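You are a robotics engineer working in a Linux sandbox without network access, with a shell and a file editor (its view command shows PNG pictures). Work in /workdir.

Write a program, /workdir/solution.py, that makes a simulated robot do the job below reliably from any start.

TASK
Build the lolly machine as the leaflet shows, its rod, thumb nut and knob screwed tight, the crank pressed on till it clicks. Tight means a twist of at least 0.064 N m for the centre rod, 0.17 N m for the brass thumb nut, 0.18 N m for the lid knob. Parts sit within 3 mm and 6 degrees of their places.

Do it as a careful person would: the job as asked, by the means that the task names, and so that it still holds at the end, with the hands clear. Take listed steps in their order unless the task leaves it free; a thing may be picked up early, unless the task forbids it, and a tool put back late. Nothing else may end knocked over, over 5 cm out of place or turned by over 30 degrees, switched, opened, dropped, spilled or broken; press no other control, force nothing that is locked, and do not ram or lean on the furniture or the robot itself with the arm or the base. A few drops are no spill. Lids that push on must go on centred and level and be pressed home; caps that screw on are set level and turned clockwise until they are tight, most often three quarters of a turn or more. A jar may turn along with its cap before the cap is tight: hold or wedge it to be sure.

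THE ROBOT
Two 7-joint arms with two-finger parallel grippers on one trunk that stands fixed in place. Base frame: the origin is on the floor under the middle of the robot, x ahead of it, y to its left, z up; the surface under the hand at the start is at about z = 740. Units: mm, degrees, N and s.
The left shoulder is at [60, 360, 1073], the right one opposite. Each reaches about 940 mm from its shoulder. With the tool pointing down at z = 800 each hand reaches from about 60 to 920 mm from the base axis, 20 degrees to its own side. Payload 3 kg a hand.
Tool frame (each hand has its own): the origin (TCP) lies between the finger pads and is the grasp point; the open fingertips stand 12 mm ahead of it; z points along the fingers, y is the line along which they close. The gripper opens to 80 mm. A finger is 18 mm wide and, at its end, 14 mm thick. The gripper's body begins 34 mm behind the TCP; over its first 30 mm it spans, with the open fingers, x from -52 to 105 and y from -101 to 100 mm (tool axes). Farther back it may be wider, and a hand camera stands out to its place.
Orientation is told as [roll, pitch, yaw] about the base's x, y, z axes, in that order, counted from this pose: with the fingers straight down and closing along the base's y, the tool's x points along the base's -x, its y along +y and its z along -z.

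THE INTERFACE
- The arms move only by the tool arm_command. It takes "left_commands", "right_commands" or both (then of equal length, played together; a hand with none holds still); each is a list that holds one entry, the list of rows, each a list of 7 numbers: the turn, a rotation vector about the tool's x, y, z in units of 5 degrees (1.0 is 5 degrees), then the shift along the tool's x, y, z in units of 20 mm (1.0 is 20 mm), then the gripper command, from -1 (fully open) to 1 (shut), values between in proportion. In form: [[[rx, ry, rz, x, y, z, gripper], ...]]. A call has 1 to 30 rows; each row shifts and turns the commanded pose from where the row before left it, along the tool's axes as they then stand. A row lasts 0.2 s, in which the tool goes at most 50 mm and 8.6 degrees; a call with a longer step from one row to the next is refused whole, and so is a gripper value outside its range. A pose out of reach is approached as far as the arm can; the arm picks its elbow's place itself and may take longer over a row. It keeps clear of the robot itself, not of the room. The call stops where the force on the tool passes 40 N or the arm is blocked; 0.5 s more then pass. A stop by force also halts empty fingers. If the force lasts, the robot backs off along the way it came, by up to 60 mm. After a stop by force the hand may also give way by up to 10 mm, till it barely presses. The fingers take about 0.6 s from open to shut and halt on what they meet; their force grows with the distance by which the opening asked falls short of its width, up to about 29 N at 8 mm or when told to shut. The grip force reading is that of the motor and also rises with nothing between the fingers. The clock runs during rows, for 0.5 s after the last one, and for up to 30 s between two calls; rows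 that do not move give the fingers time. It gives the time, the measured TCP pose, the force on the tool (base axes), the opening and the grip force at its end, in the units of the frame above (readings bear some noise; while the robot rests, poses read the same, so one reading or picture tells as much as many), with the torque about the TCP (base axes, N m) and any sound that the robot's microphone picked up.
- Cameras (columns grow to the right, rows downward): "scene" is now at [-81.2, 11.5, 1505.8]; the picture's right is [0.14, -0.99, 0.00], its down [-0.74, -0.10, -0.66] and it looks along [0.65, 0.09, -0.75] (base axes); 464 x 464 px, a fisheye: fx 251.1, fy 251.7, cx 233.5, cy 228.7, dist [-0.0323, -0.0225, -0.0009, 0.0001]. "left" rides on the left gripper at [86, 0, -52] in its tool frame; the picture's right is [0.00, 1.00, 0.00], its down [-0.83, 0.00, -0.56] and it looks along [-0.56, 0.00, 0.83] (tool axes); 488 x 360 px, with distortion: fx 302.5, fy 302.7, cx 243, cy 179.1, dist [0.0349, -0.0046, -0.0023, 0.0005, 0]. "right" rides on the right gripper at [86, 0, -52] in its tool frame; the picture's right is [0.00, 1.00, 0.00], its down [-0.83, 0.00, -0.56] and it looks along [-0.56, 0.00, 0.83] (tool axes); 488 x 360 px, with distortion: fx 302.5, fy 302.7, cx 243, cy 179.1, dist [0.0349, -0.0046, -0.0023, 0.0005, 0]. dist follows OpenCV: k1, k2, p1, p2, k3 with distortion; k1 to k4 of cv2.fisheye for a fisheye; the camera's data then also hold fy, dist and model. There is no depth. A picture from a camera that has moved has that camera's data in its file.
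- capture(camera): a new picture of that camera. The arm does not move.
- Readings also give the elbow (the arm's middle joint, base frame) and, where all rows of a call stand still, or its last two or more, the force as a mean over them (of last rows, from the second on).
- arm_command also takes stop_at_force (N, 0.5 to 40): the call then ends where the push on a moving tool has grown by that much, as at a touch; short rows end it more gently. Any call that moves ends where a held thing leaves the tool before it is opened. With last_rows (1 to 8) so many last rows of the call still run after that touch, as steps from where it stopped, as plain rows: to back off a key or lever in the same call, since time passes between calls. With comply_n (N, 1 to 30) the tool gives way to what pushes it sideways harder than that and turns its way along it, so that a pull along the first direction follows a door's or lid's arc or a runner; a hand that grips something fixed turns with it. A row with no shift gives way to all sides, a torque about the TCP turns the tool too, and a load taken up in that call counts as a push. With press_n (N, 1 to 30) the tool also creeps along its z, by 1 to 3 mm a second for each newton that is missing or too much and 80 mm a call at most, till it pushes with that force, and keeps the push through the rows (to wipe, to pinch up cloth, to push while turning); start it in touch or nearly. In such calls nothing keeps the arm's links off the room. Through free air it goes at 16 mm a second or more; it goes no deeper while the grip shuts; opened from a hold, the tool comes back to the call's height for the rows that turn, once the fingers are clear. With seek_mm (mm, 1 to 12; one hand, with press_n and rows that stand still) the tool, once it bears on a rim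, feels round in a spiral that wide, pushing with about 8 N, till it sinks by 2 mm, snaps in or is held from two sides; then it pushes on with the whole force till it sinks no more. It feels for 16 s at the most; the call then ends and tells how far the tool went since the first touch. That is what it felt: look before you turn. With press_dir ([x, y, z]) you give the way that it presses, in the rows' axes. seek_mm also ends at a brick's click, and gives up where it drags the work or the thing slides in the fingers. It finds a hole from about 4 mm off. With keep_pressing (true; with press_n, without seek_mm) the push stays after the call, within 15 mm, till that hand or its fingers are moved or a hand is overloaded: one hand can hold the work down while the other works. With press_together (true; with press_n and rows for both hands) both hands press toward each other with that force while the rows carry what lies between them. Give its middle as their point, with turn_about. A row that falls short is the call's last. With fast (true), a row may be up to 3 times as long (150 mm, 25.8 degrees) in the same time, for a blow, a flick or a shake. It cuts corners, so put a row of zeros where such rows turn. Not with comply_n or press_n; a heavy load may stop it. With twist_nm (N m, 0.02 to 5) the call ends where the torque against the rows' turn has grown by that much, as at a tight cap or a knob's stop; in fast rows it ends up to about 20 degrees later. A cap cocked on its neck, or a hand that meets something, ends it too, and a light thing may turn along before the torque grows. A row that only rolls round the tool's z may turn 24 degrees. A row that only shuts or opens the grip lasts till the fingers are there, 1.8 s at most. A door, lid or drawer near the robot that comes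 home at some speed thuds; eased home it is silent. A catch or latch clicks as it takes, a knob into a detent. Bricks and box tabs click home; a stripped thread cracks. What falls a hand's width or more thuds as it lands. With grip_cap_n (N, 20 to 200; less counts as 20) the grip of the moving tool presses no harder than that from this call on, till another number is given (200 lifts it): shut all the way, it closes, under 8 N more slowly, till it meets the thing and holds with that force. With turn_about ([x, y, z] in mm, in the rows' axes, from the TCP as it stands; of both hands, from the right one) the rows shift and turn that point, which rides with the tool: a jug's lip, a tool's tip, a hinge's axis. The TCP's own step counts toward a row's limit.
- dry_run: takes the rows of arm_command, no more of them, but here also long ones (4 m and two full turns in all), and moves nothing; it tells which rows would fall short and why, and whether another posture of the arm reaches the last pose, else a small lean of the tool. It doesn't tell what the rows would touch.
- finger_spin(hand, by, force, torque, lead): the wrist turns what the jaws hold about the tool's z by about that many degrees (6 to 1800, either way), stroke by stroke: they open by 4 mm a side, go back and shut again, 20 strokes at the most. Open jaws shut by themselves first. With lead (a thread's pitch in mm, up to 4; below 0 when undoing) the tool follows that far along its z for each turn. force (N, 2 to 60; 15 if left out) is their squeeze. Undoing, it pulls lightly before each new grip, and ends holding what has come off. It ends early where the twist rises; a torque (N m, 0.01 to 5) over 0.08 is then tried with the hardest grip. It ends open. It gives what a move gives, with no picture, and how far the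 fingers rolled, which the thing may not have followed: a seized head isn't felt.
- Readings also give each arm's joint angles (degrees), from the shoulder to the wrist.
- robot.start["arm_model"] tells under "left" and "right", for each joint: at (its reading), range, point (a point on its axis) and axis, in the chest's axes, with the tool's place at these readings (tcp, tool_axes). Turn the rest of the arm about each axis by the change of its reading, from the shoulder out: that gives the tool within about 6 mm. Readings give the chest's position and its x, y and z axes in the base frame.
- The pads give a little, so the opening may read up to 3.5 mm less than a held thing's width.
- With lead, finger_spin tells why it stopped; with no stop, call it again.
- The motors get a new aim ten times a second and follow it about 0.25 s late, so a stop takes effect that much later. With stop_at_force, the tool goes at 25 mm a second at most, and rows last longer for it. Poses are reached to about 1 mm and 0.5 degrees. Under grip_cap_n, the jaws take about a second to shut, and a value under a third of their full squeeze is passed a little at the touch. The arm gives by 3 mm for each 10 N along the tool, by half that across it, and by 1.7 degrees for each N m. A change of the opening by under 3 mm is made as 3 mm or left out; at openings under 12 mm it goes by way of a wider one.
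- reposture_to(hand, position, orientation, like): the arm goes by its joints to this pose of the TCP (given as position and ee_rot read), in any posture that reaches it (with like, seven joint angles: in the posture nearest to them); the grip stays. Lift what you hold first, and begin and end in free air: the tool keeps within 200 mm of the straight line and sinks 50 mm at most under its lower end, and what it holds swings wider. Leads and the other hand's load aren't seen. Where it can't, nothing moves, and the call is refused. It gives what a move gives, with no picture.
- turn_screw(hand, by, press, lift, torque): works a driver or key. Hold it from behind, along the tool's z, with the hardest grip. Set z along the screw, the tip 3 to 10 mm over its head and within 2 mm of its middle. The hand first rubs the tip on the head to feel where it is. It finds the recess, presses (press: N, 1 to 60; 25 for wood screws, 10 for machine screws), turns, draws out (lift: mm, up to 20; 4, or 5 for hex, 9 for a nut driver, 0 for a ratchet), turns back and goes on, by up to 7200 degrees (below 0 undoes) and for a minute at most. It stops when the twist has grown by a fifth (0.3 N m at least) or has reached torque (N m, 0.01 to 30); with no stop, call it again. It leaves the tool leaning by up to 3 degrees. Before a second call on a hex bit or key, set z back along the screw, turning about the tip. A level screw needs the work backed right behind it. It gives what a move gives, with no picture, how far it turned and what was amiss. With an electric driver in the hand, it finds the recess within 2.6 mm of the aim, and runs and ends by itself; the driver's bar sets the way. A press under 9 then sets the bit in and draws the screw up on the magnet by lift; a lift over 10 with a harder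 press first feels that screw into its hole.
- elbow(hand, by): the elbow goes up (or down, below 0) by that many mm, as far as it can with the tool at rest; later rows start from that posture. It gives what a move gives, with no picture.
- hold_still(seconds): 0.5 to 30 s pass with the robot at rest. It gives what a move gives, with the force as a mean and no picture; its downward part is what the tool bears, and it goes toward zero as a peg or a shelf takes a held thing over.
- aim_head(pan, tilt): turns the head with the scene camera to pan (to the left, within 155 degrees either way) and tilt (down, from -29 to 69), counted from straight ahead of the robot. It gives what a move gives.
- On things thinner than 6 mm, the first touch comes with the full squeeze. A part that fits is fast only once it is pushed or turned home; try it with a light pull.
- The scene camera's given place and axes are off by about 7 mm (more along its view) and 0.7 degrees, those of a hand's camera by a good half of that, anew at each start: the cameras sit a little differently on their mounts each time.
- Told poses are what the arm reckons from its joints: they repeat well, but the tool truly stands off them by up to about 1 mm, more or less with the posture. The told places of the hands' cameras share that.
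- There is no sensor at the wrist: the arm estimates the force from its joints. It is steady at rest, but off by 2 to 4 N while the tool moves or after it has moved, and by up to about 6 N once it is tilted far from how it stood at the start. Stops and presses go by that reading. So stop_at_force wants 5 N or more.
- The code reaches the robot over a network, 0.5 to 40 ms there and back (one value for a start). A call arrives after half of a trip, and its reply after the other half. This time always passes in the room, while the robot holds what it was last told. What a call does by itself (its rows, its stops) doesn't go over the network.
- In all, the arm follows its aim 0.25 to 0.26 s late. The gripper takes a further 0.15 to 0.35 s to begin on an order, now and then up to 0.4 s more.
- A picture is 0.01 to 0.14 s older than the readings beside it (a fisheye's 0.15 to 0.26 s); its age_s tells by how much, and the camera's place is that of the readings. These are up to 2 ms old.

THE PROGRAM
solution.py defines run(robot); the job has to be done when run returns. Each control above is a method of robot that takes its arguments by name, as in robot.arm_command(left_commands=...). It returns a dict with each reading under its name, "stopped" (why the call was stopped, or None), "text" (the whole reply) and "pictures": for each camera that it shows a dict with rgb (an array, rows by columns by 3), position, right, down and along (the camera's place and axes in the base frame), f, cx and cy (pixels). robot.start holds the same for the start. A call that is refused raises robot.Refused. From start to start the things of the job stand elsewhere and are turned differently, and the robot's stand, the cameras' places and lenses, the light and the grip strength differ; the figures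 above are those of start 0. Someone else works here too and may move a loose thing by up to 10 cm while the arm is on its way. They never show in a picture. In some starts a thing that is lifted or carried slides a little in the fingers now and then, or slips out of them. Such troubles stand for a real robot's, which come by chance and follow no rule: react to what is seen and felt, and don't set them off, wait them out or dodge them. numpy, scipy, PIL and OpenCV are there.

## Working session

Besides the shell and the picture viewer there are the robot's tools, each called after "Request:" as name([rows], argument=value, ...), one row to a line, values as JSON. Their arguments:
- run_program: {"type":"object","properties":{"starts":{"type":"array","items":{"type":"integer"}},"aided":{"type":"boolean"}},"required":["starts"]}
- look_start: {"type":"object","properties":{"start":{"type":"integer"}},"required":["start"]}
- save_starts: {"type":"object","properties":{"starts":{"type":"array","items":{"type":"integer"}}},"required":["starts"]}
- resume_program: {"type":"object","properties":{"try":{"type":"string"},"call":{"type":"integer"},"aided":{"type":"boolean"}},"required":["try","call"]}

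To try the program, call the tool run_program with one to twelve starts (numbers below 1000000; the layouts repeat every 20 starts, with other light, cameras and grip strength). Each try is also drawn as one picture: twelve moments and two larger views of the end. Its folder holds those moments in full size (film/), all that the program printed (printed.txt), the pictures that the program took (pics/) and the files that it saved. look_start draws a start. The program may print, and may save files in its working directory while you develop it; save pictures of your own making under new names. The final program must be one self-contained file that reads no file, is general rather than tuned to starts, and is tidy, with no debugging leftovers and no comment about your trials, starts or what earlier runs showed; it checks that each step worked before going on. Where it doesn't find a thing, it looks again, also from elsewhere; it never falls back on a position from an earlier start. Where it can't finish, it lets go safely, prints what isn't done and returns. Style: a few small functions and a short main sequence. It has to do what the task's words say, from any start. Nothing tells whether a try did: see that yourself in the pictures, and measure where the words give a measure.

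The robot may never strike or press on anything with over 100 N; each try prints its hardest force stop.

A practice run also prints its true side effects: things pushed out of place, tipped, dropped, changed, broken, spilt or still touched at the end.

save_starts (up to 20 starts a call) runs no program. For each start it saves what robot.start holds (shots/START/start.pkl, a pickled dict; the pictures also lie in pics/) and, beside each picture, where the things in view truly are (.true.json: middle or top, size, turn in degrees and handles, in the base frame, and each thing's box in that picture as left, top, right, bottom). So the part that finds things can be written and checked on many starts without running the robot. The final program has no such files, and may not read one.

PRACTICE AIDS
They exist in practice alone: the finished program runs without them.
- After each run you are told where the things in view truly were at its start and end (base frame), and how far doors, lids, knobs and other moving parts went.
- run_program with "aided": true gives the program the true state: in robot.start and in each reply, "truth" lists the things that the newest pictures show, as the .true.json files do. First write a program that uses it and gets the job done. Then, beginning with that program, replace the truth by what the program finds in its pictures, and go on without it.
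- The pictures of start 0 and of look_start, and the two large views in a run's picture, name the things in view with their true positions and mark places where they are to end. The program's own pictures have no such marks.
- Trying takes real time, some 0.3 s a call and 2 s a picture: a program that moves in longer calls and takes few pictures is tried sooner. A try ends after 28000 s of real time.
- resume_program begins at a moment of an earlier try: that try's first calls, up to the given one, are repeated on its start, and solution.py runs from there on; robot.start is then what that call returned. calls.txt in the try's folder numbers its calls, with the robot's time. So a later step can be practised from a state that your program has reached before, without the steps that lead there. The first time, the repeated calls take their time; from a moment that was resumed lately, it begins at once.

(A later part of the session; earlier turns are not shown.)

Request:
run_program(starts=[21,22,23,24,25,26,27,28,29,30,31,32], aided=true)

```text
start 21: the program ran to its end; ended at 19 s after 23 calls; force stops 0; side effects: none; picture: runs/008_start21/film.png
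truly, at the start (base frame, mm): lolly machine body middle [601.0, -7.0, 798.0], turned -88.0 degrees; catch dish middle [432.0, 166.0, 749.0], turned -12.0 degrees; chute plate middle [513.0, 469.0, 752.0], turned -124.0 degrees; coin mechanism middle [496.0, 248.0, 771.0], turned -90.0 degrees; feed bowl middle [680.0, 503.0, 757.0], turned -4.0 degrees; portion rotor middle [640.0, 181.0, 750.0], turned -3.0 degrees; rotor guard middle [732.0, 221.0, 749.0], turned -27.0 degrees; globe seat middle [645.0, -444.0, 748.0], turned 151.0 degrees; clear globe middle [492.0, -156.0, 790.0], turned -135.0 degrees; globe top plate middle [820.0, -109.0, 749.0], turned 73.0 degrees; domed lid middle [743.0, 20.0, 756.0], turned -93.0 degrees; crank handle middle [432.0, 391.0, 748.0], turned -43.0 degrees; centre rod middle [504.0, 163.0, 838.0], turned -90.0 degrees; brass thumb nut middle [620.0, -285.0, 747.0], turned -82.0 degrees; lid knob middle [667.0, -132.0, 751.0], turned 133.0 degrees; timber parts holder middle [504.0, 258.0, 757.0], turned -90.0 degrees
truly, at the end (base frame, mm): lolly machine body middle [601.0, -7.0, 798.0], turned -88.0 degrees; catch dish middle [432.0, 166.0, 749.0], turned -12.0 degrees; chute plate middle [513.0, 469.0, 752.0], turned -124.0 degrees; coin mechanism middle [496.0, 248.0, 771.0], turned -90.0 degrees; feed bowl middle [680.0, 503.0, 757.0], turned -4.0 degrees; portion rotor middle [640.0, 181.0, 750.0], turned -3.0 degrees; rotor guard middle [732.0, 221.0, 749.0], turned -27.0 degrees; globe seat middle [645.0, -444.0, 748.0], turned 151.0 degrees; clear globe middle [492.0, -156.0, 790.0], turned -135.0 degrees; globe top plate middle [820.0, -109.0, 749.0], turned 73.0 degrees; domed lid middle [743.0, 20.0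, 756.0], turned -93.0 degrees; crank handle middle [432.0, 391.0, 748.0], turned -43.0 degrees; centre rod middle [504.0, 163.0, 838.0], turned -90.0 degrees; brass thumb nut middle [620.0, -285.0, 747.0], turned -82.0 degrees; lid knob middle [667.0, -132.0, 751.0], turned 133.0 degrees; timber parts holder middle [504.0, 258.0, 757.0], turned -90.0 degrees

start 22: the program ran to its end; ended at 20 s after 23 calls; force stops 0; side effects: none; picture: runs/008_start22/film.png
truly, at the start (base frame, mm): lolly machine body middle [647.0, -18.0, 798.0], turned -94.0 degrees; catch dish middle [795.0, -144.0, 749.0], turned -37.0 degrees; chute plate middle [447.0, -14.0, 752.0], turned -41.0 degrees; coin mechanism middle [496.0, 169.0, 771.0], turned -89.0 degrees; feed bowl middle [712.0, 156.0, 757.0], turned -131.0 degrees; portion rotor middle [670.0, 299.0, 750.0], turned -35.0 degrees; rotor guard middle [425.0, 176.0, 749.0], turned 3.0 degrees; globe seat middle [589.0, -395.0, 748.0], turned 45.0 degrees; clear globe middle [785.0, -305.0, 790.0], turned -35.0 degrees; globe top plate middle [721.0, -442.0, 749.0], turned 49.0 degrees; domed lid middle [668.0, -139.0, 756.0], turned 87.0 degrees; crank handle middle [602.0, 343.0, 748.0], turned 103.0 degrees; centre rod middle [506.0, 84.0, 838.0], turned -89.0 degrees; lid knob middle [569.0, -162.0, 751.0], turned -50.0 degrees; timber parts holder middle [505.0, 179.0, 757.0], turned -89.0 degrees
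truly, at the end (base frame, mm): lolly machine body middle [647.0, -18.0, 798.0], turned -94.0 degrees; catch dish middle [795.0, -144.0, 749.0], turned -37.0 degrees; chute plate middle [447.0, -14.0, 752.0], turned -41.0 degrees; coin mechanism middle [496.0, 169.0, 771.0], turned -89.0 degrees; feed bowl middle [712.0, 156.0, 757.0], turned -131.0 degrees; portion rotor middle [670.0, 299.0, 750.0], turned -35.0 degrees; rotor guard middle [425.0, 176.0, 749.0], turned 3.0 degrees; globe seat middle [589.0, -395.0, 748.0], turned 45.0 degrees; globe top plate middle [721.0, -442.0, 749.0], turned 49.0 degrees; domed lid middle [668.0, -139.0, 756.0], turned 87.0 degrees; crank handle middle [602.0, 343.0, 748.0], turned 103.0 degrees; centre rod middle [506.0, 84.0, 838.0], turned -89.0 degrees; brass thumb nut middle [460.0, -155.0, 747.0], turned -55.0 degrees; lid knob middle [569.0, -162.0, 751.0], turned -50.0 degrees; timber parts holder middle [505.0, 179.0, 757.0], turned -89.0 degrees

start 23: the program ran to its end; ended at 20 s after 23 calls; force stops 0; side effects: none; picture: runs/008_start23/film.png
truly, at the start (base frame, mm): lolly machine body middle [754.0, -83.0, 798.0], turned 53.0 degrees; catch dish middle [326.0, 78.0, 749.0], turned -36.0 degrees; chute plate middle [491.0, 415.0, 752.0], turned -93.0 degrees; coin mechanism middle [369.0, 252.0, 771.0], turned -88.0 degrees; feed bowl middle [585.0, 419.0, 757.0], turned 178.0 degrees; portion rotor middle [524.0, 301.0, 750.0], turned 138.0 degrees; rotor guard middle [524.0, 149.0, 749.0], turned -86.0 degrees; globe seat middle [598.0, -164.0, 748.0], turned -82.0 degrees; clear globe middle [534.0, -350.0, 790.0], turned -178.0 degrees; globe top plate middle [693.0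, -324.0, 749.0], turned -88.0 degrees; domed lid middle [391.0, -97.0, 756.0], turned -2.0 degrees; crank handle middle [590.0, 135.0, 748.0], turned -105.0 degrees; centre rod middle [380.0, 168.0, 838.0], turned -88.0 degrees; brass thumb nut middle [560.0, 10.0, 747.0], turned 148.0 degrees; lid knob middle [601.0, 74.0, 751.0], turned -29.0 degrees; timber parts holder middle [376.0, 263.0, 757.0], turned -88.0 degrees
truly, at the end (base frame, mm): lolly machine body middle [754.0, -83.0, 798.0], turned 53.0 degrees; catch dish middle [326.0, 78.0, 749.0], turned -36.0 degrees; chute plate middle [491.0, 415.0, 752.0], turned -93.0 degrees; coin mechanism middle [369.0, 252.0, 771.0], turned -88.0 degrees; feed bowl middle [585.0, 419.0, 757.0], turned 178.0 degrees; portion rotor middle [524.0, 301.0, 750.0], turned 138.0 degrees; rotor guard middle [524.0, 149.0, 749.0], turned -86.0 degrees; globe seat middle [598.0, -164.0, 748.0], turned -82.0 degrees; clear globe middle [534.0, -350.0, 790.0], turned -178.0 degrees; globe top plate middle [693.0, -324.0, 749.0], turned -88.0 degrees; domed lid middle [391.0, -97.0, 756.0], turned -2.0 degrees; crank handle middle [590.0, 135.0, 748.0], turned -105.0 degrees; centre rod middle [380.0, 168.0, 838.0], turned -88.0 degrees; brass thumb nut middle [560.0, 10.0, 747.0], turned 148.0 degrees; lid knob middle [601.0, 74.0, 751.0], turned -29.0 degrees; timber parts holder middle [376.0, 263.0, 757.0], turned -88.0 degrees

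start 24: the program ran to its end; ended at 18 s after 23 calls; force stops 0; side effects: none; picture: runs/008_start24/film.png
truly, at the start (base frame, mm): lolly machine body middle [701.0, -252.0, 798.0], turned -101.0 degrees; catch dish middle [706.0, -11.0, 749.0], turned 85.0 degrees; chute plate middle [578.0, 168.0, 752.0], turned -159.0 degrees; coin mechanism middle [461.0, 114.0, 771.0], turned -90.0 degrees; feed bowl middle [689.0, 105.0, 757.0], turned 52.0 degrees; portion rotor middle [695.0, -96.0, 750.0], turned -165.0 degrees; rotor guard middle [814.0, 123.0, 749.0], turned 86.0 degrees; globe seat middle [446.0, -280.0, 748.0], turned -50.0 degrees; clear globe middle [584.0, -509.0, 790.0], turned -80.0 degrees; globe top plate middle [498.0, -143.0, 749.0], turned 154.0 degrees; domed lid middle [818.0, -403.0, 756.0], turned -84.0 degrees; crank handle middle [575.0, -70.0, 748.0], turned 54.0 degrees; centre rod middle [469.0, 29.0, 838.0], turned -90.0 degrees; brass thumb nut middle [483.0, -509.0, 747.0], turned -171.0 degrees; lid knob middle [591.0, -344.0, 751.0], turned 6.0 degrees; timber parts holder middle [469.0, 124.0, 757.0], turned -90.0 degrees
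truly, at the end (base frame, mm): lolly machine body middle [701.0, -252.0, 798.0], turned -101.0 degrees; catch dish middle [706.0, -11.0, 749.0], turned 85.0 degrees; chute plate middle [578.0, 168.0, 752.0], turned -159.0 degrees; coin mechanism middle [461.0, 114.0, 771.0], turned -90.0 degrees; feed bowl middle [689.0, 105.0, 757.0], turned 52.0 degrees; portion rotor middle [695.0, -96.0, 750.0], turned -165.0 degrees; rotor guard middle [814.0, 123.0, 749.0], turned 86.0 degrees; globe seat middle [446.0, -280.0, 748.0], turned -50.0 degrees; clear globe middle [584.0, -509.0, 790.0], turned -80.0 degrees; globe top plate middle [498.0, -143.0, 749.0], turned 154.0 degrees; domed lid middle [818.0, -403.0, 756.0], turned -84.0 degrees; crank handle middle [575.0, -70.0, 748.0], turned 54.0 degrees; centre rod middle [469.0, 29.0, 838.0], turned -90.0 degrees; lid knob middle [591.0, -344.0, 751.0], turned 6.0 degrees; timber parts holder middle [469.0, 124.0, 757.0], turned -90.0 degrees

start 25: the program ran to its end; ended at 19 s after 23 calls; force stops 0; side effects: none; picture: runs/008_start25/film.png
truly, at the start (base frame, mm): lolly machine body middle [599.0, -26.0, 798.0], turned -43.0 degrees; catch dish middle [549.0, -174.0, 749.0], turned -84.0 degrees; chute plate middle [443.0, 9.0, 752.0], turned 88.0 degrees; coin mechanism middle [418.0, 185.0, 771.0], turned -97.0 degrees; feed bowl middle [587.0, 370.0, 757.0], turned 168.0 degrees; portion rotor middle [742.0, 255.0, 750.0], turned -21.0 degrees; rotor guard middle [555.0, 207.0, 749.0], turned -109.0 degrees; globe seat middle [415.0, -95.0, 748.0], turned -53.0 degrees; clear globe middle [554.0, -363.0, 790.0], turned 8.0 degrees; globe top plate middle [465.0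, -213.0, 749.0], turned 136.0 degrees; domed lid middle [763.0, -192.0, 756.0], turned -47.0 degrees; crank handle middle [639.0, 129.0, 748.0], turned -147.0 degrees; centre rod middle [416.0, 99.0, 838.0], turned -97.0 degrees; brass thumb nut middle [622.0, -207.0, 747.0], turned -12.0 degrees; lid knob middle [676.0, -229.0, 751.0], turned 36.0 degrees; lolly machine leaflet middle [903.0, 213.0, 873.0], turned -88.0 degrees
truly, at the end (base frame, mm): lolly machine body middle [599.0, -26.0, 798.0], turned -43.0 degrees; catch dish middle [549.0, -174.0, 749.0], turned -84.0 degrees; chute plate middle [443.0, 9.0, 752.0], turned 88.0 degrees; coin mechanism middle [418.0, 185.0, 771.0], turned -97.0 degrees; feed bowl middle [587.0, 370.0, 757.0], turned 168.0 degrees; portion rotor middle [742.0, 255.0, 750.0], turned -21.0 degrees; rotor guard middle [555.0, 207.0, 749.0], turned -109.0 degrees; globe seat middle [415.0, -95.0, 748.0], turned -53.0 degrees; clear globe middle [554.0, -363.0, 790.0], turned 8.0 degrees; globe top plate middle [465.0, -213.0, 749.0], turned 136.0 degrees; domed lid middle [763.0, -192.0, 756.0], turned -47.0 degrees; crank handle middle [639.0, 129.0, 748.0], turned -147.0 degrees; centre rod middle [416.0, 99.0, 838.0], turned -97.0 degrees; brass thumb nut middle [622.0, -207.0, 747.0], turned -12.0 degrees; timber parts holder middle [428.0, 194.0, 757.0], turned -97.0 degrees

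start 26: the program ran to its end; ended at 21 s after 23 calls; force stops 0; side effects: none; picture: runs/008_start26/film.png
truly, at the start (base frame, mm): lolly machine body middle [661.0, -79.0, 798.0], turned -99.0 degrees; catch dish middle [389.0, -102.0, 749.0], turned 44.0 degrees; chute plate middle [322.0, -3.0, 752.0], turned 23.0 degrees; coin mechanism middle [357.0, 221.0, 771.0], turned -86.0 degrees; feed bowl middle [483.0, 158.0, 757.0], turned -63.0 degrees; portion rotor middle [603.0, 157.0, 750.0], turned -152.0 degrees; rotor guard middle [472.0, -18.0, 749.0], turned 29.0 degrees; globe seat middle [500.0, -124.0, 748.0], turned -180.0 degrees; clear globe middle [537.0, -422.0, 790.0], turned 121.0 degrees; globe top plate middle [508.0, -235.0, 749.0], turned -171.0 degrees; domed lid middle [613.0, -223.0, 756.0], turned -2.0 degrees; centre rod middle [371.0, 136.0, 838.0], turned -86.0 degrees; lid knob middle [305.0, -293.0, 751.0], turned 174.0 degrees; timber parts holder middle [365.0, 231.0, 757.0], turned -86.0 degrees; lolly machine leaflet middle [826.0, 314.0, 873.0], turned -78.0 degrees
truly, at the end (base frame, mm): lolly machine body middle [661.0, -79.0, 798.0], turned -99.0 degrees; catch dish middle [389.0, -102.0, 749.0], turned 44.0 degrees; chute plate middle [322.0, -3.0, 752.0], turned 23.0 degrees; coin mechanism middle [357.0, 221.0, 771.0], turned -86.0 degrees; feed bowl middle [483.0, 158.0, 757.0], turned -63.0 degrees; portion rotor middle [603.0, 157.0, 750.0], turned -152.0 degrees; rotor guard middle [472.0, -18.0, 749.0], turned 29.0 degrees; globe seat middle [500.0, -124.0, 748.0], turned -180.0 degrees; clear globe middle [537.0, -422.0, 790.0], turned 121.0 degrees; globe top plate middle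 [508.0, -235.0, 749.0], turned -171.0 degrees; domed lid middle [613.0, -223.0, 756.0], turned -2.0 degrees; crank handle middle [377.0, 56.0, 748.0], turned -180.0 degrees; centre rod middle [371.0, 136.0, 838.0], turned -86.0 degrees; brass thumb nut middle [398.0, 4.0, 747.0], turned -85.0 degrees; lid knob middle [305.0, -293.0, 751.0], turned 174.0 degrees; timber parts holder middle [365.0, 231.0, 757.0], turned -86.0 degrees

start 27: the program ran to its end; ended at 20 s after 23 calls; force stops 0; side effects: none; picture: runs/008_start27/film.png
truly, at the start (base frame, mm): lolly machine body middle [506.0, -50.0, 798.0], turned -102.0 degrees; catch dish middle [302.0, 265.0, 749.0], turned -53.0 degrees; chute plate middle [343.0, 47.0, 752.0], turned 37.0 degrees; coin mechanism middle [399.0, 230.0, 771.0], turned -99.0 degrees; feed bowl middle [321.0, -50.0, 757.0], turned -129.0 degrees; portion rotor middle [550.0, -234.0, 750.0], turned -1.0 degrees; rotor guard middle [503.0, 179.0, 749.0], turned -91.0 degrees; globe seat middle [396.0, -206.0, 748.0], turned 26.0 degrees; clear globe middle [586.0, -435.0, 790.0], turned -48.0 degrees; globe top plate middle [427.0, -308.0, 749.0], turned 153.0 degrees; domed lid middle [278.0, -168.0, 756.0], turned -7.0 degrees; crank handle middle [574.0, 108.0, 748.0], turned 89.0 degrees; centre rod middle [394.0, 145.0, 838.0], turned -99.0 degrees; lolly machine leaflet middle [845.0, 113.0, 873.0], turned -97.0 degrees; timber parts holder middle [409.0, 239.0, 757.0], turned -99.0 degrees
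truly, at the end (base frame, mm): lolly machine body middle [506.0, -50.0, 798.0], turned -102.0 degrees; catch dish middle [302.0, 265.0, 749.0], turned -53.0 degrees; chute plate middle [343.0, 47.0, 752.0], turned 37.0 degrees; coin mechanism middle [399.0, 230.0, 771.0], turned -99.0 degrees; feed bowl middle [321.0, -50.0, 757.0], turned -129.0 degrees; portion rotor middle [550.0, -234.0, 750.0], turned -1.0 degrees; rotor guard middle [503.0, 179.0, 749.0], turned -91.0 degrees; globe seat middle [396.0, -206.0, 748.0], turned 26.0 degrees; clear globe middle [586.0, -435.0, 790.0], turned -48.0 degrees; globe top plate middle [427.0, -308.0, 749.0], turned 153.0 degrees; domed lid middle [278.0, -168.0, 756.0], turned -7.0 degrees; crank handle middle [574.0, 108.0, 748.0], turned 89.0 degrees; centre rod middle [394.0, 145.0, 838.0], turned -99.0 degrees; brass thumb nut middle [475.0, 78.0, 747.0], turned -16.0 degrees; lid knob middle [431.0, -384.0, 751.0], turned 80.0 degrees; timber parts holder middle [409.0, 239.0, 757.0], turned -99.0 degrees

start 28: the program ran to its end; ended at 18 s after 23 calls; force stops 0; side effects: none; picture: runs/008_start28/film.png
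truly, at the start (base frame, mm): lolly machine body middle [519.0, 20.0, 798.0], turned 60.0 degrees; catch dish middle [681.0, 11.0, 749.0], turned 19.0 degrees; chute plate middle [524.0, 426.0, 752.0], turned 125.0 degrees; coin mechanism middle [492.0, 238.0, 771.0], turned -91.0 degrees; feed bowl middle [611.0, 382.0, 757.0], turned -34.0 degrees; portion rotor middle [706.0, 338.0, 750.0], turned -85.0 degrees; rotor guard middle [699.0, 176.0, 749.0], turned 142.0 degrees; globe seat middle [815.0, -227.0, 748.0], turned -173.0 degrees; clear globe middle [604.0, -370.0, 790.0], turned 108.0 degrees; globe top plate middle [615.0, -158.0, 749.0], turned 131.0 degrees; domed lid middle [788.0, -121.0, 756.0], turned 48.0 degrees; crank handle middle [729.0, 96.0, 748.0], turned -49.0 degrees; centre rod middle [498.0, 153.0, 838.0], turned -91.0 degrees; brass thumb nut middle [602.0, 147.0, 747.0], turned -65.0 degrees; lid knob middle [491.0, -145.0, 751.0], turned -61.0 degrees; timber parts holder middle [501.0, 248.0, 757.0], turned -91.0 degrees
truly, at the end (base frame, mm): lolly machine body middle [519.0, 20.0, 798.0], turned 60.0 degrees; catch dish middle [681.0, 11.0, 749.0], turned 19.0 degrees; chute plate middle [524.0, 426.0, 752.0], turned 125.0 degrees; coin mechanism middle [492.0, 238.0, 771.0], turned -91.0 degrees; feed bowl middle [611.0, 382.0, 757.0], turned -34.0 degrees; portion rotor middle [706.0, 338.0, 750.0], turned -85.0 degrees; rotor guard middle [699.0, 176.0, 749.0], turned 142.0 degrees; globe seat middle [815.0, -227.0, 748.0], turned -173.0 degrees; clear globe middle [604.0, -370.0, 790.0], turned 108.0 degrees; globe top plate middle [615.0, -158.0, 749.0], turned 131.0 degrees; domed lid middle [788.0, -121.0,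 756.0], turned 48.0 degrees; crank handle middle [729.0, 96.0, 748.0], turned -49.0 degrees; centre rod middle [498.0, 153.0, 838.0], turned -91.0 degrees; brass thumb nut middle [602.0, 147.0, 747.0], turned -65.0 degrees; lid knob middle [491.0, -145.0, 751.0], turned -61.0 degrees; timber parts holder middle [501.0, 248.0, 757.0], turned -91.0 degrees

start 29: the program ran to its end; ended at 20 s after 23 calls; force stops 0; side effects: none; picture: runs/008_start29/film.png
truly, at the start (base frame, mm): lolly machine body middle [572.0, -66.0, 798.0], turned -170.0 degrees; catch dish middle [338.0, 343.0, 749.0], turned -113.0 degrees; chute plate middle [465.0, 126.0, 752.0], turned 94.0 degrees; coin mechanism middle [406.0, 293.0, 771.0], turned -92.0 degrees; feed bowl middle [671.0, 369.0, 757.0], turned 134.0 degrees; portion rotor middle [662.0, 223.0, 750.0], turned -48.0 degrees; rotor guard middle [543.0, 403.0, 749.0], turned -176.0 degrees; globe seat middle [666.0, -277.0, 748.0], turned 48.0 degrees; clear globe middle [490.0, -427.0, 790.0], turned 123.0 degrees; globe top plate middle [564.0, -229.0, 749.0], turned -70.0 degrees; domed lid middle [646.0, 101.0, 756.0], turned 3.0 degrees; centre rod middle [412.0, 207.0, 838.0], turned -92.0 degrees; lid knob middle [573.0, 129.0, 751.0], turned 11.0 degrees; timber parts holder middle [415.0, 302.0, 757.0], turned -92.0 degrees
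truly, at the end (base frame, mm): lolly machine body middle [572.0, -66.0, 798.0], turned -170.0 degrees; catch dish middle [338.0, 343.0, 749.0], turned -113.0 degrees; chute plate middle [465.0, 126.0, 752.0], turned 94.0 degrees; coin mechanism middle [406.0, 293.0, 771.0], turned -92.0 degrees; feed bowl middle [671.0, 369.0, 757.0], turned 134.0 degrees; portion rotor middle [662.0, 223.0, 750.0], turned -48.0 degrees; rotor guard middle [543.0, 403.0, 749.0], turned -176.0 degrees; globe seat middle [666.0, -277.0, 748.0], turned 48.0 degrees; clear globe middle [490.0, -427.0, 790.0], turned 123.0 degrees; globe top plate middle [564.0, -229.0, 749.0], turned -70.0 degrees; domed lid middle [646.0, 101.0, 756.0], turned 3.0 degrees; crank handle middle [415.0, 41.0, 748.0], turned 137.0 degrees; centre rod middle [412.0, 207.0, 838.0], turned -92.0 degrees; brass thumb nut middle [429.0, -158.0, 747.0], turned -168.0 degrees; lid knob middle [573.0, 129.0, 751.0], turned 11.0 degrees; timber parts holder middle [415.0, 302.0, 757.0], turned -92.0 degrees

start 30: the program ran to its end; ended at 20 s after 23 calls; force stops 0; side effects: none; picture: runs/008_start30/film.png
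truly, at the start (base frame, mm): lolly machine body middle [811.0, 85.0, 798.0], turned 84.0 degrees; catch dish middle [444.0, 173.0, 749.0], turned -175.0 degrees; chute plate middle [638.0, 326.0, 752.0], turned -82.0 degrees; coin mechanism middle [409.0, 381.0, 771.0], turned -103.0 degrees; feed bowl middle [556.0, 163.0, 757.0], turned -90.0 degrees; portion rotor middle [448.0, 19.0, 750.0], turned 118.0 degrees; rotor guard middle [626.0, 54.0, 749.0], turned -148.0 degrees; globe seat middle [834.0, -76.0, 748.0], turned 23.0 degrees; clear globe middle [684.0, -270.0, 790.0], turned 107.0 degrees; globe top plate middle [411.0, -76.0, 749.0], turned 95.0 degrees; domed lid middle [672.0, -103.0, 756.0], turned 150.0 degrees; crank handle middle [655.0, 393.0, 748.0], turned -62.0 degrees; centre rod middle [398.0, 296.0, 838.0], turned -103.0 degrees; brass thumb nut middle [556.0, -52.0, 747.0], turned 97.0 degrees; lid knob middle [494.0, -192.0, 751.0], turned 130.0 degrees; timber parts holder middle [420.0, 389.0, 757.0], turned -103.0 degrees
truly, at the end (base frame, mm): lolly machine body middle [811.0, 85.0, 798.0], turned 84.0 degrees; catch dish middle [444.0, 173.0, 749.0], turned -175.0 degrees; chute plate middle [638.0, 326.0, 752.0], turned -82.0 degrees; coin mechanism middle [409.0, 381.0, 771.0], turned -103.0 degrees; feed bowl middle [556.0, 163.0, 757.0], turned -90.0 degrees; portion rotor middle [448.0, 19.0, 750.0], turned 118.0 degrees; rotor guard middle [626.0, 54.0, 749.0], turned -148.0 degrees; globe seat middle [834.0, -76.0, 748.0], turned 23.0 degrees; clear globe middle [684.0, -270.0, 790.0], turned 107.0 degrees; globe top plate middle [411.0, -76.0, 749.0], turned 95.0 degrees; domed lid middle [672.0, -103.0, 756.0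], turned 150.0 degrees; crank handle middle [655.0, 393.0, 748.0], turned -62.0 degrees; centre rod middle [398.0, 296.0, 838.0], turned -103.0 degrees; brass thumb nut middle [556.0, -52.0, 747.0], turned 97.0 degrees; lid knob middle [494.0, -192.0, 751.0], turned 130.0 degrees; timber parts holder middle [420.0, 389.0, 757.0], turned -103.0 degrees

start 31: the program ran to its end; ended at 19 s after 23 calls; force stops 0; side effects: none; picture: runs/008_start31/film.png
truly, at the start (base frame, mm): lolly machine body middle [698.0, 364.0, 798.0], turned 151.0 degrees; catch dish middle [498.0, 113.0, 749.0], turned -43.0 degrees; chute plate middle [568.0, 297.0, 752.0], turned -98.0 degrees; coin mechanism middle [488.0, 294.0, 771.0], turned -95.0 degrees; feed bowl middle [700.0, 134.0, 757.0], turned 13.0 degrees; portion rotor middle [758.0, -109.0, 750.0], turned -163.0 degrees; rotor guard middle [419.0, 286.0, 749.0], turned -80.0 degrees; globe seat middle [658.0, -72.0, 748.0], turned 112.0 degrees; clear globe middle [814.0, -254.0, 790.0], turned 109.0 degrees; globe top plate middle [548.0, -193.0, 749.0], turned 116.0 degrees; domed lid middle [665.0, -230.0, 756.0], turned -49.0 degrees; centre rod middle [489.0, 208.0, 838.0], turned -95.0 degrees; brass thumb nut middle [679.0, 12.0, 747.0], turned 37.0 degrees; lid knob middle [386.0, -158.0, 751.0], turned 8.0 degrees; timber parts holder middle [497.0, 303.0, 757.0], turned -95.0 degrees
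truly, at the end (base frame, mm): lolly machine body middle [698.0, 364.0, 798.0], turned 151.0 degrees; catch dish middle [498.0, 113.0, 749.0], turned -43.0 degrees; chute plate middle [568.0, 297.0, 752.0], turned -98.0 degrees; coin mechanism middle [488.0, 294.0, 771.0], turned -95.0 degrees; feed bowl middle [700.0, 134.0, 757.0], turned 13.0 degrees; portion rotor middle [758.0, -109.0, 750.0], turned -163.0 degrees; rotor guard middle [419.0, 286.0, 749.0], turned -80.0 degrees; globe seat middle [658.0, -72.0, 748.0], turned 112.0 degrees; clear globe middle [814.0, -254.0, 790.0], turned 109.0 degrees; globe top plate middle [548.0, -193.0, 749.0], turned 116.0 degrees; domed lid middle [665.0, -230.0, 756.0], turned -49.0 degrees; crank handle middle [462.0, -21.0, 748.0], turned 158.0 degrees; centre rod middle [489.0, 208.0, 838.0], turned -95.0 degrees; brass thumb nut middle [679.0, 12.0, 747.0], turned 37.0 degrees; lid knob middle [386.0, -158.0, 751.0], turned 8.0 degrees; timber parts holder middle [497.0, 303.0, 757.0], turned -95.0 degrees

start 32: the program ran to its end; ended at 18 s after 23 calls; force stops 0; side effects: none; picture: runs/008_start32/film.png
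truly, at the start (base frame, mm): lolly machine body middle [583.0, 88.0, 798.0], turned -96.0 degrees; catch dish middle [573.0, 252.0, 749.0], turned 5.0 degrees; chute plate middle [436.0, 75.0, 752.0], turned -126.0 degrees; coin mechanism middle [372.0, 276.0, 771.0], turned -90.0 degrees; feed bowl middle [654.0, 264.0, 757.0], turned -23.0 degrees; portion rotor middle [658.0, -47.0, 750.0], turned 62.0 degrees; rotor guard middle [618.0, 397.0, 749.0], turned -72.0 degrees; globe seat middle [597.0, -344.0, 748.0], turned -151.0 degrees; clear globe middle [499.0, -153.0, 790.0], turned 166.0 degrees; globe top plate middle [812.0, -188.0, 749.0], turned -63.0 degrees; domed lid middle [785.0, -33.0, 756.0], turned 110.0 degrees; crank handle middle [658.0, 188.0, 748.0], turned -3.0 degrees; centre rod middle [380.0, 191.0, 838.0], turned -90.0 degrees; timber parts holder middle [381.0, 286.0, 757.0], turned -90.0 degrees; lolly machine leaflet middle [898.0, 337.0, 873.0], turned -81.0 degrees
truly, at the end (base frame, mm): lolly machine body middle [583.0, 88.0, 798.0], turned -96.0 degrees; catch dish middle [573.0, 252.0, 749.0], turned 5.0 degrees; chute plate middle [436.0, 75.0, 752.0], turned -126.0 degrees; coin mechanism middle [372.0, 276.0, 771.0], turned -90.0 degrees; feed bowl middle [654.0, 264.0, 757.0], turned -23.0 degrees; portion rotor middle [658.0, -47.0, 750.0], turned 62.0 degrees; rotor guard middle [618.0, 397.0, 749.0], turned -72.0 degrees; globe seat middle [597.0, -344.0, 748.0], turned -151.0 degrees; clear globe middle [499.0, -153.0, 790.0], turned 166.0 degrees; globe top plate middle [812.0, -188.0, 749.0], turned -63.0 degrees; domed lid middle [785.0, -33.0, 756.0], turned 110.0 degrees; crank handle middle [658.0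, 188.0, 748.0], turned -3.0 degrees; centre rod middle [380.0, 191.0, 838.0], turned -90.0 degrees; brass thumb nut middle [381.0, -20.0, 747.0], turned -101.0 degrees; lid knob middle [478.0, -19.0, 751.0], turned 59.0 degrees; timber parts holder middle [381.0, 286.0, 757.0], turned -90.0 degrees
```

Request:
run_program(starts=[33,34,35,36,37,38,39], aided=true)

```text
start 33: the program ran to its end; ended at 20 s after 23 calls; force stops 0; side effects: none; picture: runs/009_start33/film.png
truly, at the start (base frame, mm): lolly machine body middle [547.0, 132.0, 798.0], turned -2.0 degrees; catch dish middle [423.0, -106.0, 749.0], turned 97.0 degrees; chute plate middle [386.0, 418.0, 752.0], turned 96.0 degrees; coin mechanism middle [402.0, 232.0, 771.0], turned -80.0 degrees; feed bowl middle [557.0, 410.0, 757.0], turned 148.0 degrees; portion rotor middle [691.0, 154.0, 750.0], turned -88.0 degrees; rotor guard middle [663.0, 434.0, 749.0], turned 179.0 degrees; globe seat middle [382.0, 36.0, 748.0], turned -148.0 degrees; clear globe middle [670.0, -297.0, 790.0], turned -75.0 degrees; globe top plate middle [571.0, -127.0, 749.0], turned -151.0 degrees; domed lid middle [712.0, 4.0, 756.0], turned -106.0 degrees; crank handle middle [655.0, 291.0, 748.0], turned -13.0 degrees; centre rod middle [425.0, 150.0, 838.0], turned -80.0 degrees; lid knob middle [675.0, -107.0, 751.0], turned 176.0 degrees; timber parts holder middle [409.0, 243.0, 757.0], turned -80.0 degrees
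truly, at the end (base frame, mm): lolly machine body middle [547.0, 132.0, 798.0], turned -2.0 degrees; catch dish middle [423.0, -106.0, 749.0], turned 97.0 degrees; chute plate middle [386.0, 418.0, 752.0], turned 96.0 degrees; coin mechanism middle [402.0, 232.0, 771.0], turned -80.0 degrees; feed bowl middle [557.0, 410.0, 757.0], turned 148.0 degrees; portion rotor middle [691.0, 154.0, 750.0], turned -88.0 degrees; rotor guard middle [663.0, 434.0, 749.0], turned 179.0 degrees; globe seat middle [382.0, 36.0, 748.0], turned -148.0 degrees; clear globe middle [670.0, -297.0, 790.0], turned -75.0 degrees; globe top plate middle [571.0, -127.0, 749.0], turned -151.0 degrees; domed lid middle [712.0, 4.0, 756.0], turned -106.0 degrees; crank handle middle [655.0, 291.0, 748.0], turned -13.0 degrees; centre rod middle [425.0, 150.0, 838.0], turned -80.0 degrees; brass thumb nut middle [576.0, -47.0, 747.0], turned 74.0 degrees; lid knob middle [675.0, -107.0, 751.0], turned 176.0 degrees; timber parts holder middle [409.0, 243.0, 757.0], turned -80.0 degrees

start 34: the program ran to its end; ended at 18 s after 23 calls; force stops 0; side effects: none; picture: runs/009_start34/film.png
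truly, at the start (base frame, mm): lolly machine body middle [515.0, -107.0, 798.0], turned 117.0 degrees; catch dish middle [577.0, 175.0, 749.0], turned 173.0 degrees; chute plate middle [568.0, 95.0, 752.0], turned -52.0 degrees; coin mechanism middle [393.0, 186.0, 771.0], turned -101.0 degrees; feed bowl middle [682.0, 269.0, 757.0], turned 153.0 degrees; portion rotor middle [700.0, 3.0, 750.0], turned -26.0 degrees; rotor guard middle [510.0, 309.0, 749.0], turned -130.0 degrees; globe seat middle [357.0, -434.0, 748.0], turned 49.0 degrees; clear globe middle [658.0, -480.0, 790.0], turned -166.0 degrees; globe top plate middle [477.0, -397.0, 749.0], turned 128.0 degrees; domed lid middle [626.0, -298.0, 756.0], turned 77.0 degrees; centre rod middle [385.0, 101.0, 838.0], turned -101.0 degrees; brass thumb nut middle [681.0, -66.0, 747.0], turned -37.0 degrees; lid knob middle [367.0, -69.0, 751.0], turned -105.0 degrees; timber parts holder middle [403.0, 194.0, 757.0], turned -101.0 degrees; lolly machine leaflet middle [907.0, 124.0, 873.0], turned -88.0 degrees
truly, at the end (base frame, mm): lolly machine body middle [515.0, -107.0, 798.0], turned 117.0 degrees; catch dish middle [577.0, 175.0, 749.0], turned 173.0 degrees; chute plate middle [568.0, 95.0, 752.0], turned -52.0 degrees; coin mechanism middle [393.0, 186.0, 771.0], turned -101.0 degrees; feed bowl middle [682.0, 269.0, 757.0], turned 153.0 degrees; portion rotor middle [700.0, 3.0, 750.0], turned -26.0 degrees; rotor guard middle [510.0, 309.0, 749.0], turned -130.0 degrees; globe seat middle [357.0, -434.0, 748.0], turned 49.0 degrees; clear globe middle [658.0, -480.0, 790.0], turned -166.0 degrees; globe top plate middle [477.0, -397.0, 749.0], turned 128.0 degrees; domed lid middle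 [626.0, -298.0, 756.0], turned 77.0 degrees; crank handle middle [371.0, -153.0, 748.0], turned 4.0 degrees; centre rod middle [385.0, 101.0, 838.0], turned -101.0 degrees; brass thumb nut middle [681.0, -66.0, 747.0], turned -37.0 degrees; lid knob middle [367.0, -69.0, 751.0], turned -105.0 degrees; timber parts holder middle [403.0, 194.0, 757.0], turned -101.0 degrees

start 35: the program ran to its end; ended at 20 s after 23 calls; force stops 0; side effects: none; picture: runs/009_start35/film.png
truly, at the start (base frame, mm): lolly machine body middle [511.0, -135.0, 798.0], turned -86.0 degrees; catch dish middle [674.0, -48.0, 749.0], turned 155.0 degrees; chute plate middle [614.0, 80.0, 752.0], turned 12.0 degrees; coin mechanism middle [420.0, 197.0, 771.0], turned -104.0 degrees; feed bowl middle [705.0, 187.0, 757.0], turned 54.0 degrees; portion rotor middle [754.0, -158.0, 750.0], turned 61.0 degrees; rotor guard middle [553.0, 187.0, 749.0], turned -123.0 degrees; globe seat middle [384.0, 20.0, 748.0], turned -30.0 degrees; clear globe middle [498.0, -477.0, 790.0], turned 99.0 degrees; globe top plate middle [327.0, -444.0, 749.0], turned 149.0 degrees; domed lid middle [544.0, -350.0, 756.0], turned -30.0 degrees; crank handle middle [585.0, 19.0, 748.0], turned 50.0 degrees; centre rod middle [407.0, 113.0, 838.0], turned -104.0 degrees; brass thumb nut middle [352.0, -169.0, 747.0], turned -49.0 degrees; lid knob middle [543.0, -255.0, 751.0], turned 34.0 degrees; lolly machine leaflet middle [905.0, 133.0, 873.0], turned -105.0 degrees
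truly, at the end (base frame, mm): lolly machine body middle [511.0, -135.0, 798.0], turned -86.0 degrees; catch dish middle [674.0, -48.0, 749.0], turned 155.0 degrees; chute plate middle [614.0, 80.0, 752.0], turned 12.0 degrees; coin mechanism middle [420.0, 197.0, 771.0], turned -104.0 degrees; feed bowl middle [705.0, 187.0, 757.0], turned 54.0 degrees; portion rotor middle [754.0, -158.0, 750.0], turned 61.0 degrees; rotor guard middle [553.0, 187.0, 749.0], turned -123.0 degrees; globe seat middle [384.0, 20.0, 748.0], turned -30.0 degrees; clear globe middle [498.0, -477.0, 790.0], turned 99.0 degrees; globe top plate middle [327.0, -444.0, 749.0], turned 149.0 degrees; domed lid middle [544.0, -350.0, 756.0], turned -30.0 degrees; crank handle middle [585.0, 19.0, 748.0], turned 50.0 degrees; centre rod middle [407.0, 113.0, 838.0], turned -104.0 degrees; brass thumb nut middle [352.0, -169.0, 747.0], turned -49.0 degrees; lid knob middle [543.0, -255.0, 751.0], turned 34.0 degrees; timber parts holder middle [431.0, 205.0, 757.0], turned -104.0 degrees

start 36: the program ran to its end; ended at 19 s after 23 calls; force stops 0; side effects: none; picture: runs/009_start36/film.png
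truly, at the start (base frame, mm): lolly machine body middle [636.0, -106.0, 798.0], turned 93.0 degrees; catch dish middle [565.0, 58.0, 749.0], turned 53.0 degrees; chute plate middle [626.0, 202.0, 752.0], turned 162.0 degrees; coin mechanism middle [407.0, 157.0, 771.0], turned -77.0 degrees; feed bowl middle [508.0, 394.0, 757.0], turned 85.0 degrees; portion rotor middle [286.0, -28.0, 750.0], turned -33.0 degrees; rotor guard middle [608.0, 332.0, 749.0], turned 95.0 degrees; globe seat middle [383.0, -222.0, 748.0], turned -23.0 degrees; clear globe middle [742.0, -308.0, 790.0], turned -105.0 degrees; globe top plate middle [427.0, -350.0, 749.0], turned -139.0 degrees; domed lid middle [548.0, -250.0, 756.0], turned 158.0 degrees; crank handle middle [419.0, 433.0, 748.0], turned 128.0 degrees; centre rod middle [435.0, 76.0, 838.0], turned -77.0 degrees; lid knob middle [453.0, -80.0, 751.0], turned -151.0 degrees; lolly machine leaflet middle [843.0, 173.0, 873.0], turned -92.0 degrees; timber parts holder middle [413.0, 169.0, 757.0], turned -77.0 degrees
truly, at the end (base frame, mm): lolly machine body middle [636.0, -106.0, 798.0], turned 93.0 degrees; catch dish middle [565.0, 58.0, 749.0], turned 53.0 degrees; chute plate middle [626.0, 202.0, 752.0], turned 162.0 degrees; coin mechanism middle [407.0, 157.0, 771.0], turned -77.0 degrees; feed bowl middle [508.0, 394.0, 757.0], turned 85.0 degrees; portion rotor middle [286.0, -28.0, 750.0], turned -33.0 degrees; rotor guard middle [608.0, 332.0, 749.0], turned 95.0 degrees; globe seat middle [383.0, -222.0, 748.0], turned -23.0 degrees; clear globe middle [742.0, -308.0, 790.0], turned -105.0 degrees; globe top plate middle [427.0, -350.0, 749.0], turned -139.0 degrees; domed lid middle [548.0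, -250.0, 756.0], turned 158.0 degrees; crank handle middle [419.0, 433.0, 748.0], turned 128.0 degrees; centre rod middle [435.0, 76.0, 838.0], turned -77.0 degrees; brass thumb nut middle [483.0, -148.0, 747.0], turned 10.0 degrees; lid knob middle [453.0, -80.0, 751.0], turned -151.0 degrees; timber parts holder middle [413.0, 169.0, 757.0], turned -77.0 degrees

start 37: the program ran to its end; ended at 21 s after 23 calls; force stops 0; side effects: none; picture: runs/009_start37/film.png
truly, at the start (base frame, mm): lolly machine body middle [668.0, 20.0, 798.0], turned -161.0 degrees; catch dish middle [404.0, 51.0, 749.0], turned -12.0 degrees; chute plate middle [569.0, 368.0, 752.0], turned -74.0 degrees; coin mechanism middle [452.0, 303.0, 771.0], turned -93.0 degrees; feed bowl middle [581.0, 459.0, 757.0], turned 92.0 degrees; portion rotor middle [539.0, 212.0, 750.0], turned 95.0 degrees; rotor guard middle [740.0, 202.0, 749.0], turned 87.0 degrees; globe seat middle [796.0, -163.0, 748.0], turned 165.0 degrees; clear globe middle [660.0, -364.0, 790.0], turned -95.0 degrees; globe top plate middle [354.0, -171.0, 749.0], turned 33.0 degrees; domed lid middle [457.0, -227.0, 756.0], turned 24.0 degrees; crank handle middle [411.0, 518.0, 748.0], turned 119.0 degrees; centre rod middle [455.0, 218.0, 838.0], turned -93.0 degrees; lid knob middle [531.0, -7.0, 751.0], turned -26.0 degrees; timber parts holder middle [461.0, 313.0, 757.0], turned -93.0 degrees
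truly, at the end (base frame, mm): lolly machine body middle [668.0, 20.0, 798.0], turned -161.0 degrees; catch dish middle [404.0, 51.0, 749.0], turned -12.0 degrees; chute plate middle [569.0, 368.0, 752.0], turned -74.0 degrees; coin mechanism middle [452.0, 303.0, 771.0], turned -93.0 degrees; feed bowl middle [581.0, 459.0, 757.0], turned 92.0 degrees; portion rotor middle [539.0, 212.0, 750.0], turned 95.0 degrees; rotor guard middle [740.0, 202.0, 749.0], turned 87.0 degrees; globe seat middle [796.0, -163.0, 748.0], turned 165.0 degrees; clear globe middle [660.0, -364.0, 790.0], turned -95.0 degrees; globe top plate middle [354.0, -171.0, 749.0], turned 33.0 degrees; domed lid middle [457.0, -227.0, 756.0], turned 24.0 degrees; crank handle middle [411.0, 518.0, 748.0], turned 119.0 degrees; centre rod middle [455.0, 218.0, 838.0], turned -93.0 degrees; brass thumb nut middle [428.0, -78.0, 747.0], turned 52.0 degrees; lid knob middle [531.0, -7.0, 751.0], turned -26.0 degrees; timber parts holder middle [461.0, 313.0, 757.0], turned -93.0 degrees

start 38: the program ran to its end; ended at 19 s after 23 calls; force stops 0; side effects: none; picture: runs/009_start38/film.png
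truly, at the start (base frame, mm): lolly machine body middle [589.0, 87.0, 798.0], turned -90.0 degrees; catch dish middle [696.0, 479.0, 749.0], turned -59.0 degrees; chute plate middle [425.0, 155.0, 752.0], turned 14.0 degrees; coin mechanism middle [424.0, 360.0, 771.0], turned -91.0 degrees; feed bowl middle [552.0, 456.0, 757.0], turned 73.0 degrees; portion rotor middle [654.0, 203.0, 750.0], turned -149.0 degrees; rotor guard middle [687.0, 338.0, 749.0], turned -64.0 degrees; globe seat middle [572.0, -47.0, 748.0], turned 118.0 degrees; clear globe middle [709.0, -289.0, 790.0], turned 32.0 degrees; globe top plate middle [427.0, -244.0, 749.0], turned -66.0 degrees; domed lid middle [416.0, -91.0, 756.0], turned -83.0 degrees; crank handle middle [578.0, 253.0, 748.0], turned -145.0 degrees; centre rod middle [431.0, 274.0, 838.0], turned -91.0 degrees; brass thumb nut middle [367.0, 64.0, 747.0], turned -80.0 degrees; lid knob middle [555.0, -130.0, 751.0], turned -109.0 degrees; timber parts holder middle [433.0, 369.0, 757.0], turned -91.0 degrees
truly, at the end (base frame, mm): lolly machine body middle [589.0, 87.0, 798.0], turned -90.0 degrees; catch dish middle [696.0, 479.0, 749.0], turned -59.0 degrees; chute plate middle [425.0, 155.0, 752.0], turned 14.0 degrees; coin mechanism middle [424.0, 360.0, 771.0], turned -91.0 degrees; feed bowl middle [552.0, 456.0, 757.0], turned 73.0 degrees; portion rotor middle [654.0, 203.0, 750.0], turned -149.0 degrees; rotor guard middle [687.0, 338.0, 749.0], turned -64.0 degrees; globe seat middle [572.0, -47.0, 748.0], turned 118.0 degrees; clear globe middle [709.0, -289.0, 790.0], turned 32.0 degrees; globe top plate middle [427.0, -244.0, 749.0], turned -66.0 degrees; domed lid middle [416.0, -91.0, 756.0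], turned -83.0 degrees; crank handle middle [578.0, 253.0, 748.0], turned -145.0 degrees; centre rod middle [431.0, 274.0, 838.0], turned -91.0 degrees; brass thumb nut middle [367.0, 64.0, 747.0], turned -80.0 degrees; lid knob middle [555.0, -130.0, 751.0], turned -109.0 degrees; timber parts holder middle [433.0, 369.0, 757.0], turned -91.0 degrees

start 39: the program ran to its end; ended at 19 s after 23 calls; force stops 0; side effects: none; picture: runs/009_start39/film.png
truly, at the start (base frame, mm): lolly machine body middle [688.0, -52.0, 798.0], turned 85.0 degrees; catch dish middle [559.0, 367.0, 749.0], turned -28.0 degrees; chute plate middle [683.0, 225.0, 752.0], turned 66.0 degrees; coin mechanism middle [376.0, 200.0, 771.0], turned -64.0 degrees; feed bowl middle [375.0, 25.0, 757.0], turned -69.0 degrees; portion rotor middle [611.0, 100.0, 750.0], turned -32.0 degrees; rotor guard middle [507.0, 465.0, 749.0], turned -60.0 degrees; globe seat middle [483.0, -405.0, 748.0], turned -76.0 degrees; clear globe middle [584.0, -291.0, 790.0], turned -169.0 degrees; globe top plate middle [503.0, -72.0, 749.0], turned 76.0 degrees; domed lid middle [710.0, -387.0, 756.0], turned 130.0 degrees; crank handle middle [475.0, 45.0, 748.0], turned -103.0 degrees; centre rod middle [420.0, 126.0, 838.0], turned -64.0 degrees; brass thumb nut middle [824.0, -149.0, 747.0], turned 114.0 degrees; timber parts holder middle [379.0, 212.0, 757.0], turned -64.0 degrees
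truly, at the end (base frame, mm): lolly machine body middle [688.0, -52.0, 798.0], turned 85.0 degrees; catch dish middle [559.0, 367.0, 749.0], turned -28.0 degrees; chute plate middle [683.0, 225.0, 752.0], turned 66.0 degrees; coin mechanism middle [376.0, 200.0, 771.0], turned -64.0 degrees; feed bowl middle [375.0, 25.0, 757.0], turned -69.0 degrees; portion rotor middle [611.0, 100.0, 750.0], turned -32.0 degrees; rotor guard middle [507.0, 465.0, 749.0], turned -60.0 degrees; globe seat middle [483.0, -405.0, 748.0], turned -76.0 degrees; clear globe middle [584.0, -291.0, 790.0], turned -169.0 degrees; globe top plate middle [503.0, -72.0, 749.0], turned 76.0 degrees; domed lid middle [710.0, -387.0, 756.0], turned 130.0 degrees; crank handle middle [475.0, 45.0, 748.0], turned -103.0 degrees; centre rod middle [420.0, 126.0, 838.0], turned -64.0 degrees; brass thumb nut middle [824.0, -149.0, 747.0], turned 114.0 degrees; lid knob middle [444.0, -235.0, 751.0], turned 124.0 degrees; timber parts holder middle [379.0, 212.0, 757.0], turned -64.0 degrees
```

```bash
cd /workdir; ls runs/*/survey.pkl | wc -l
```

```text
20
```

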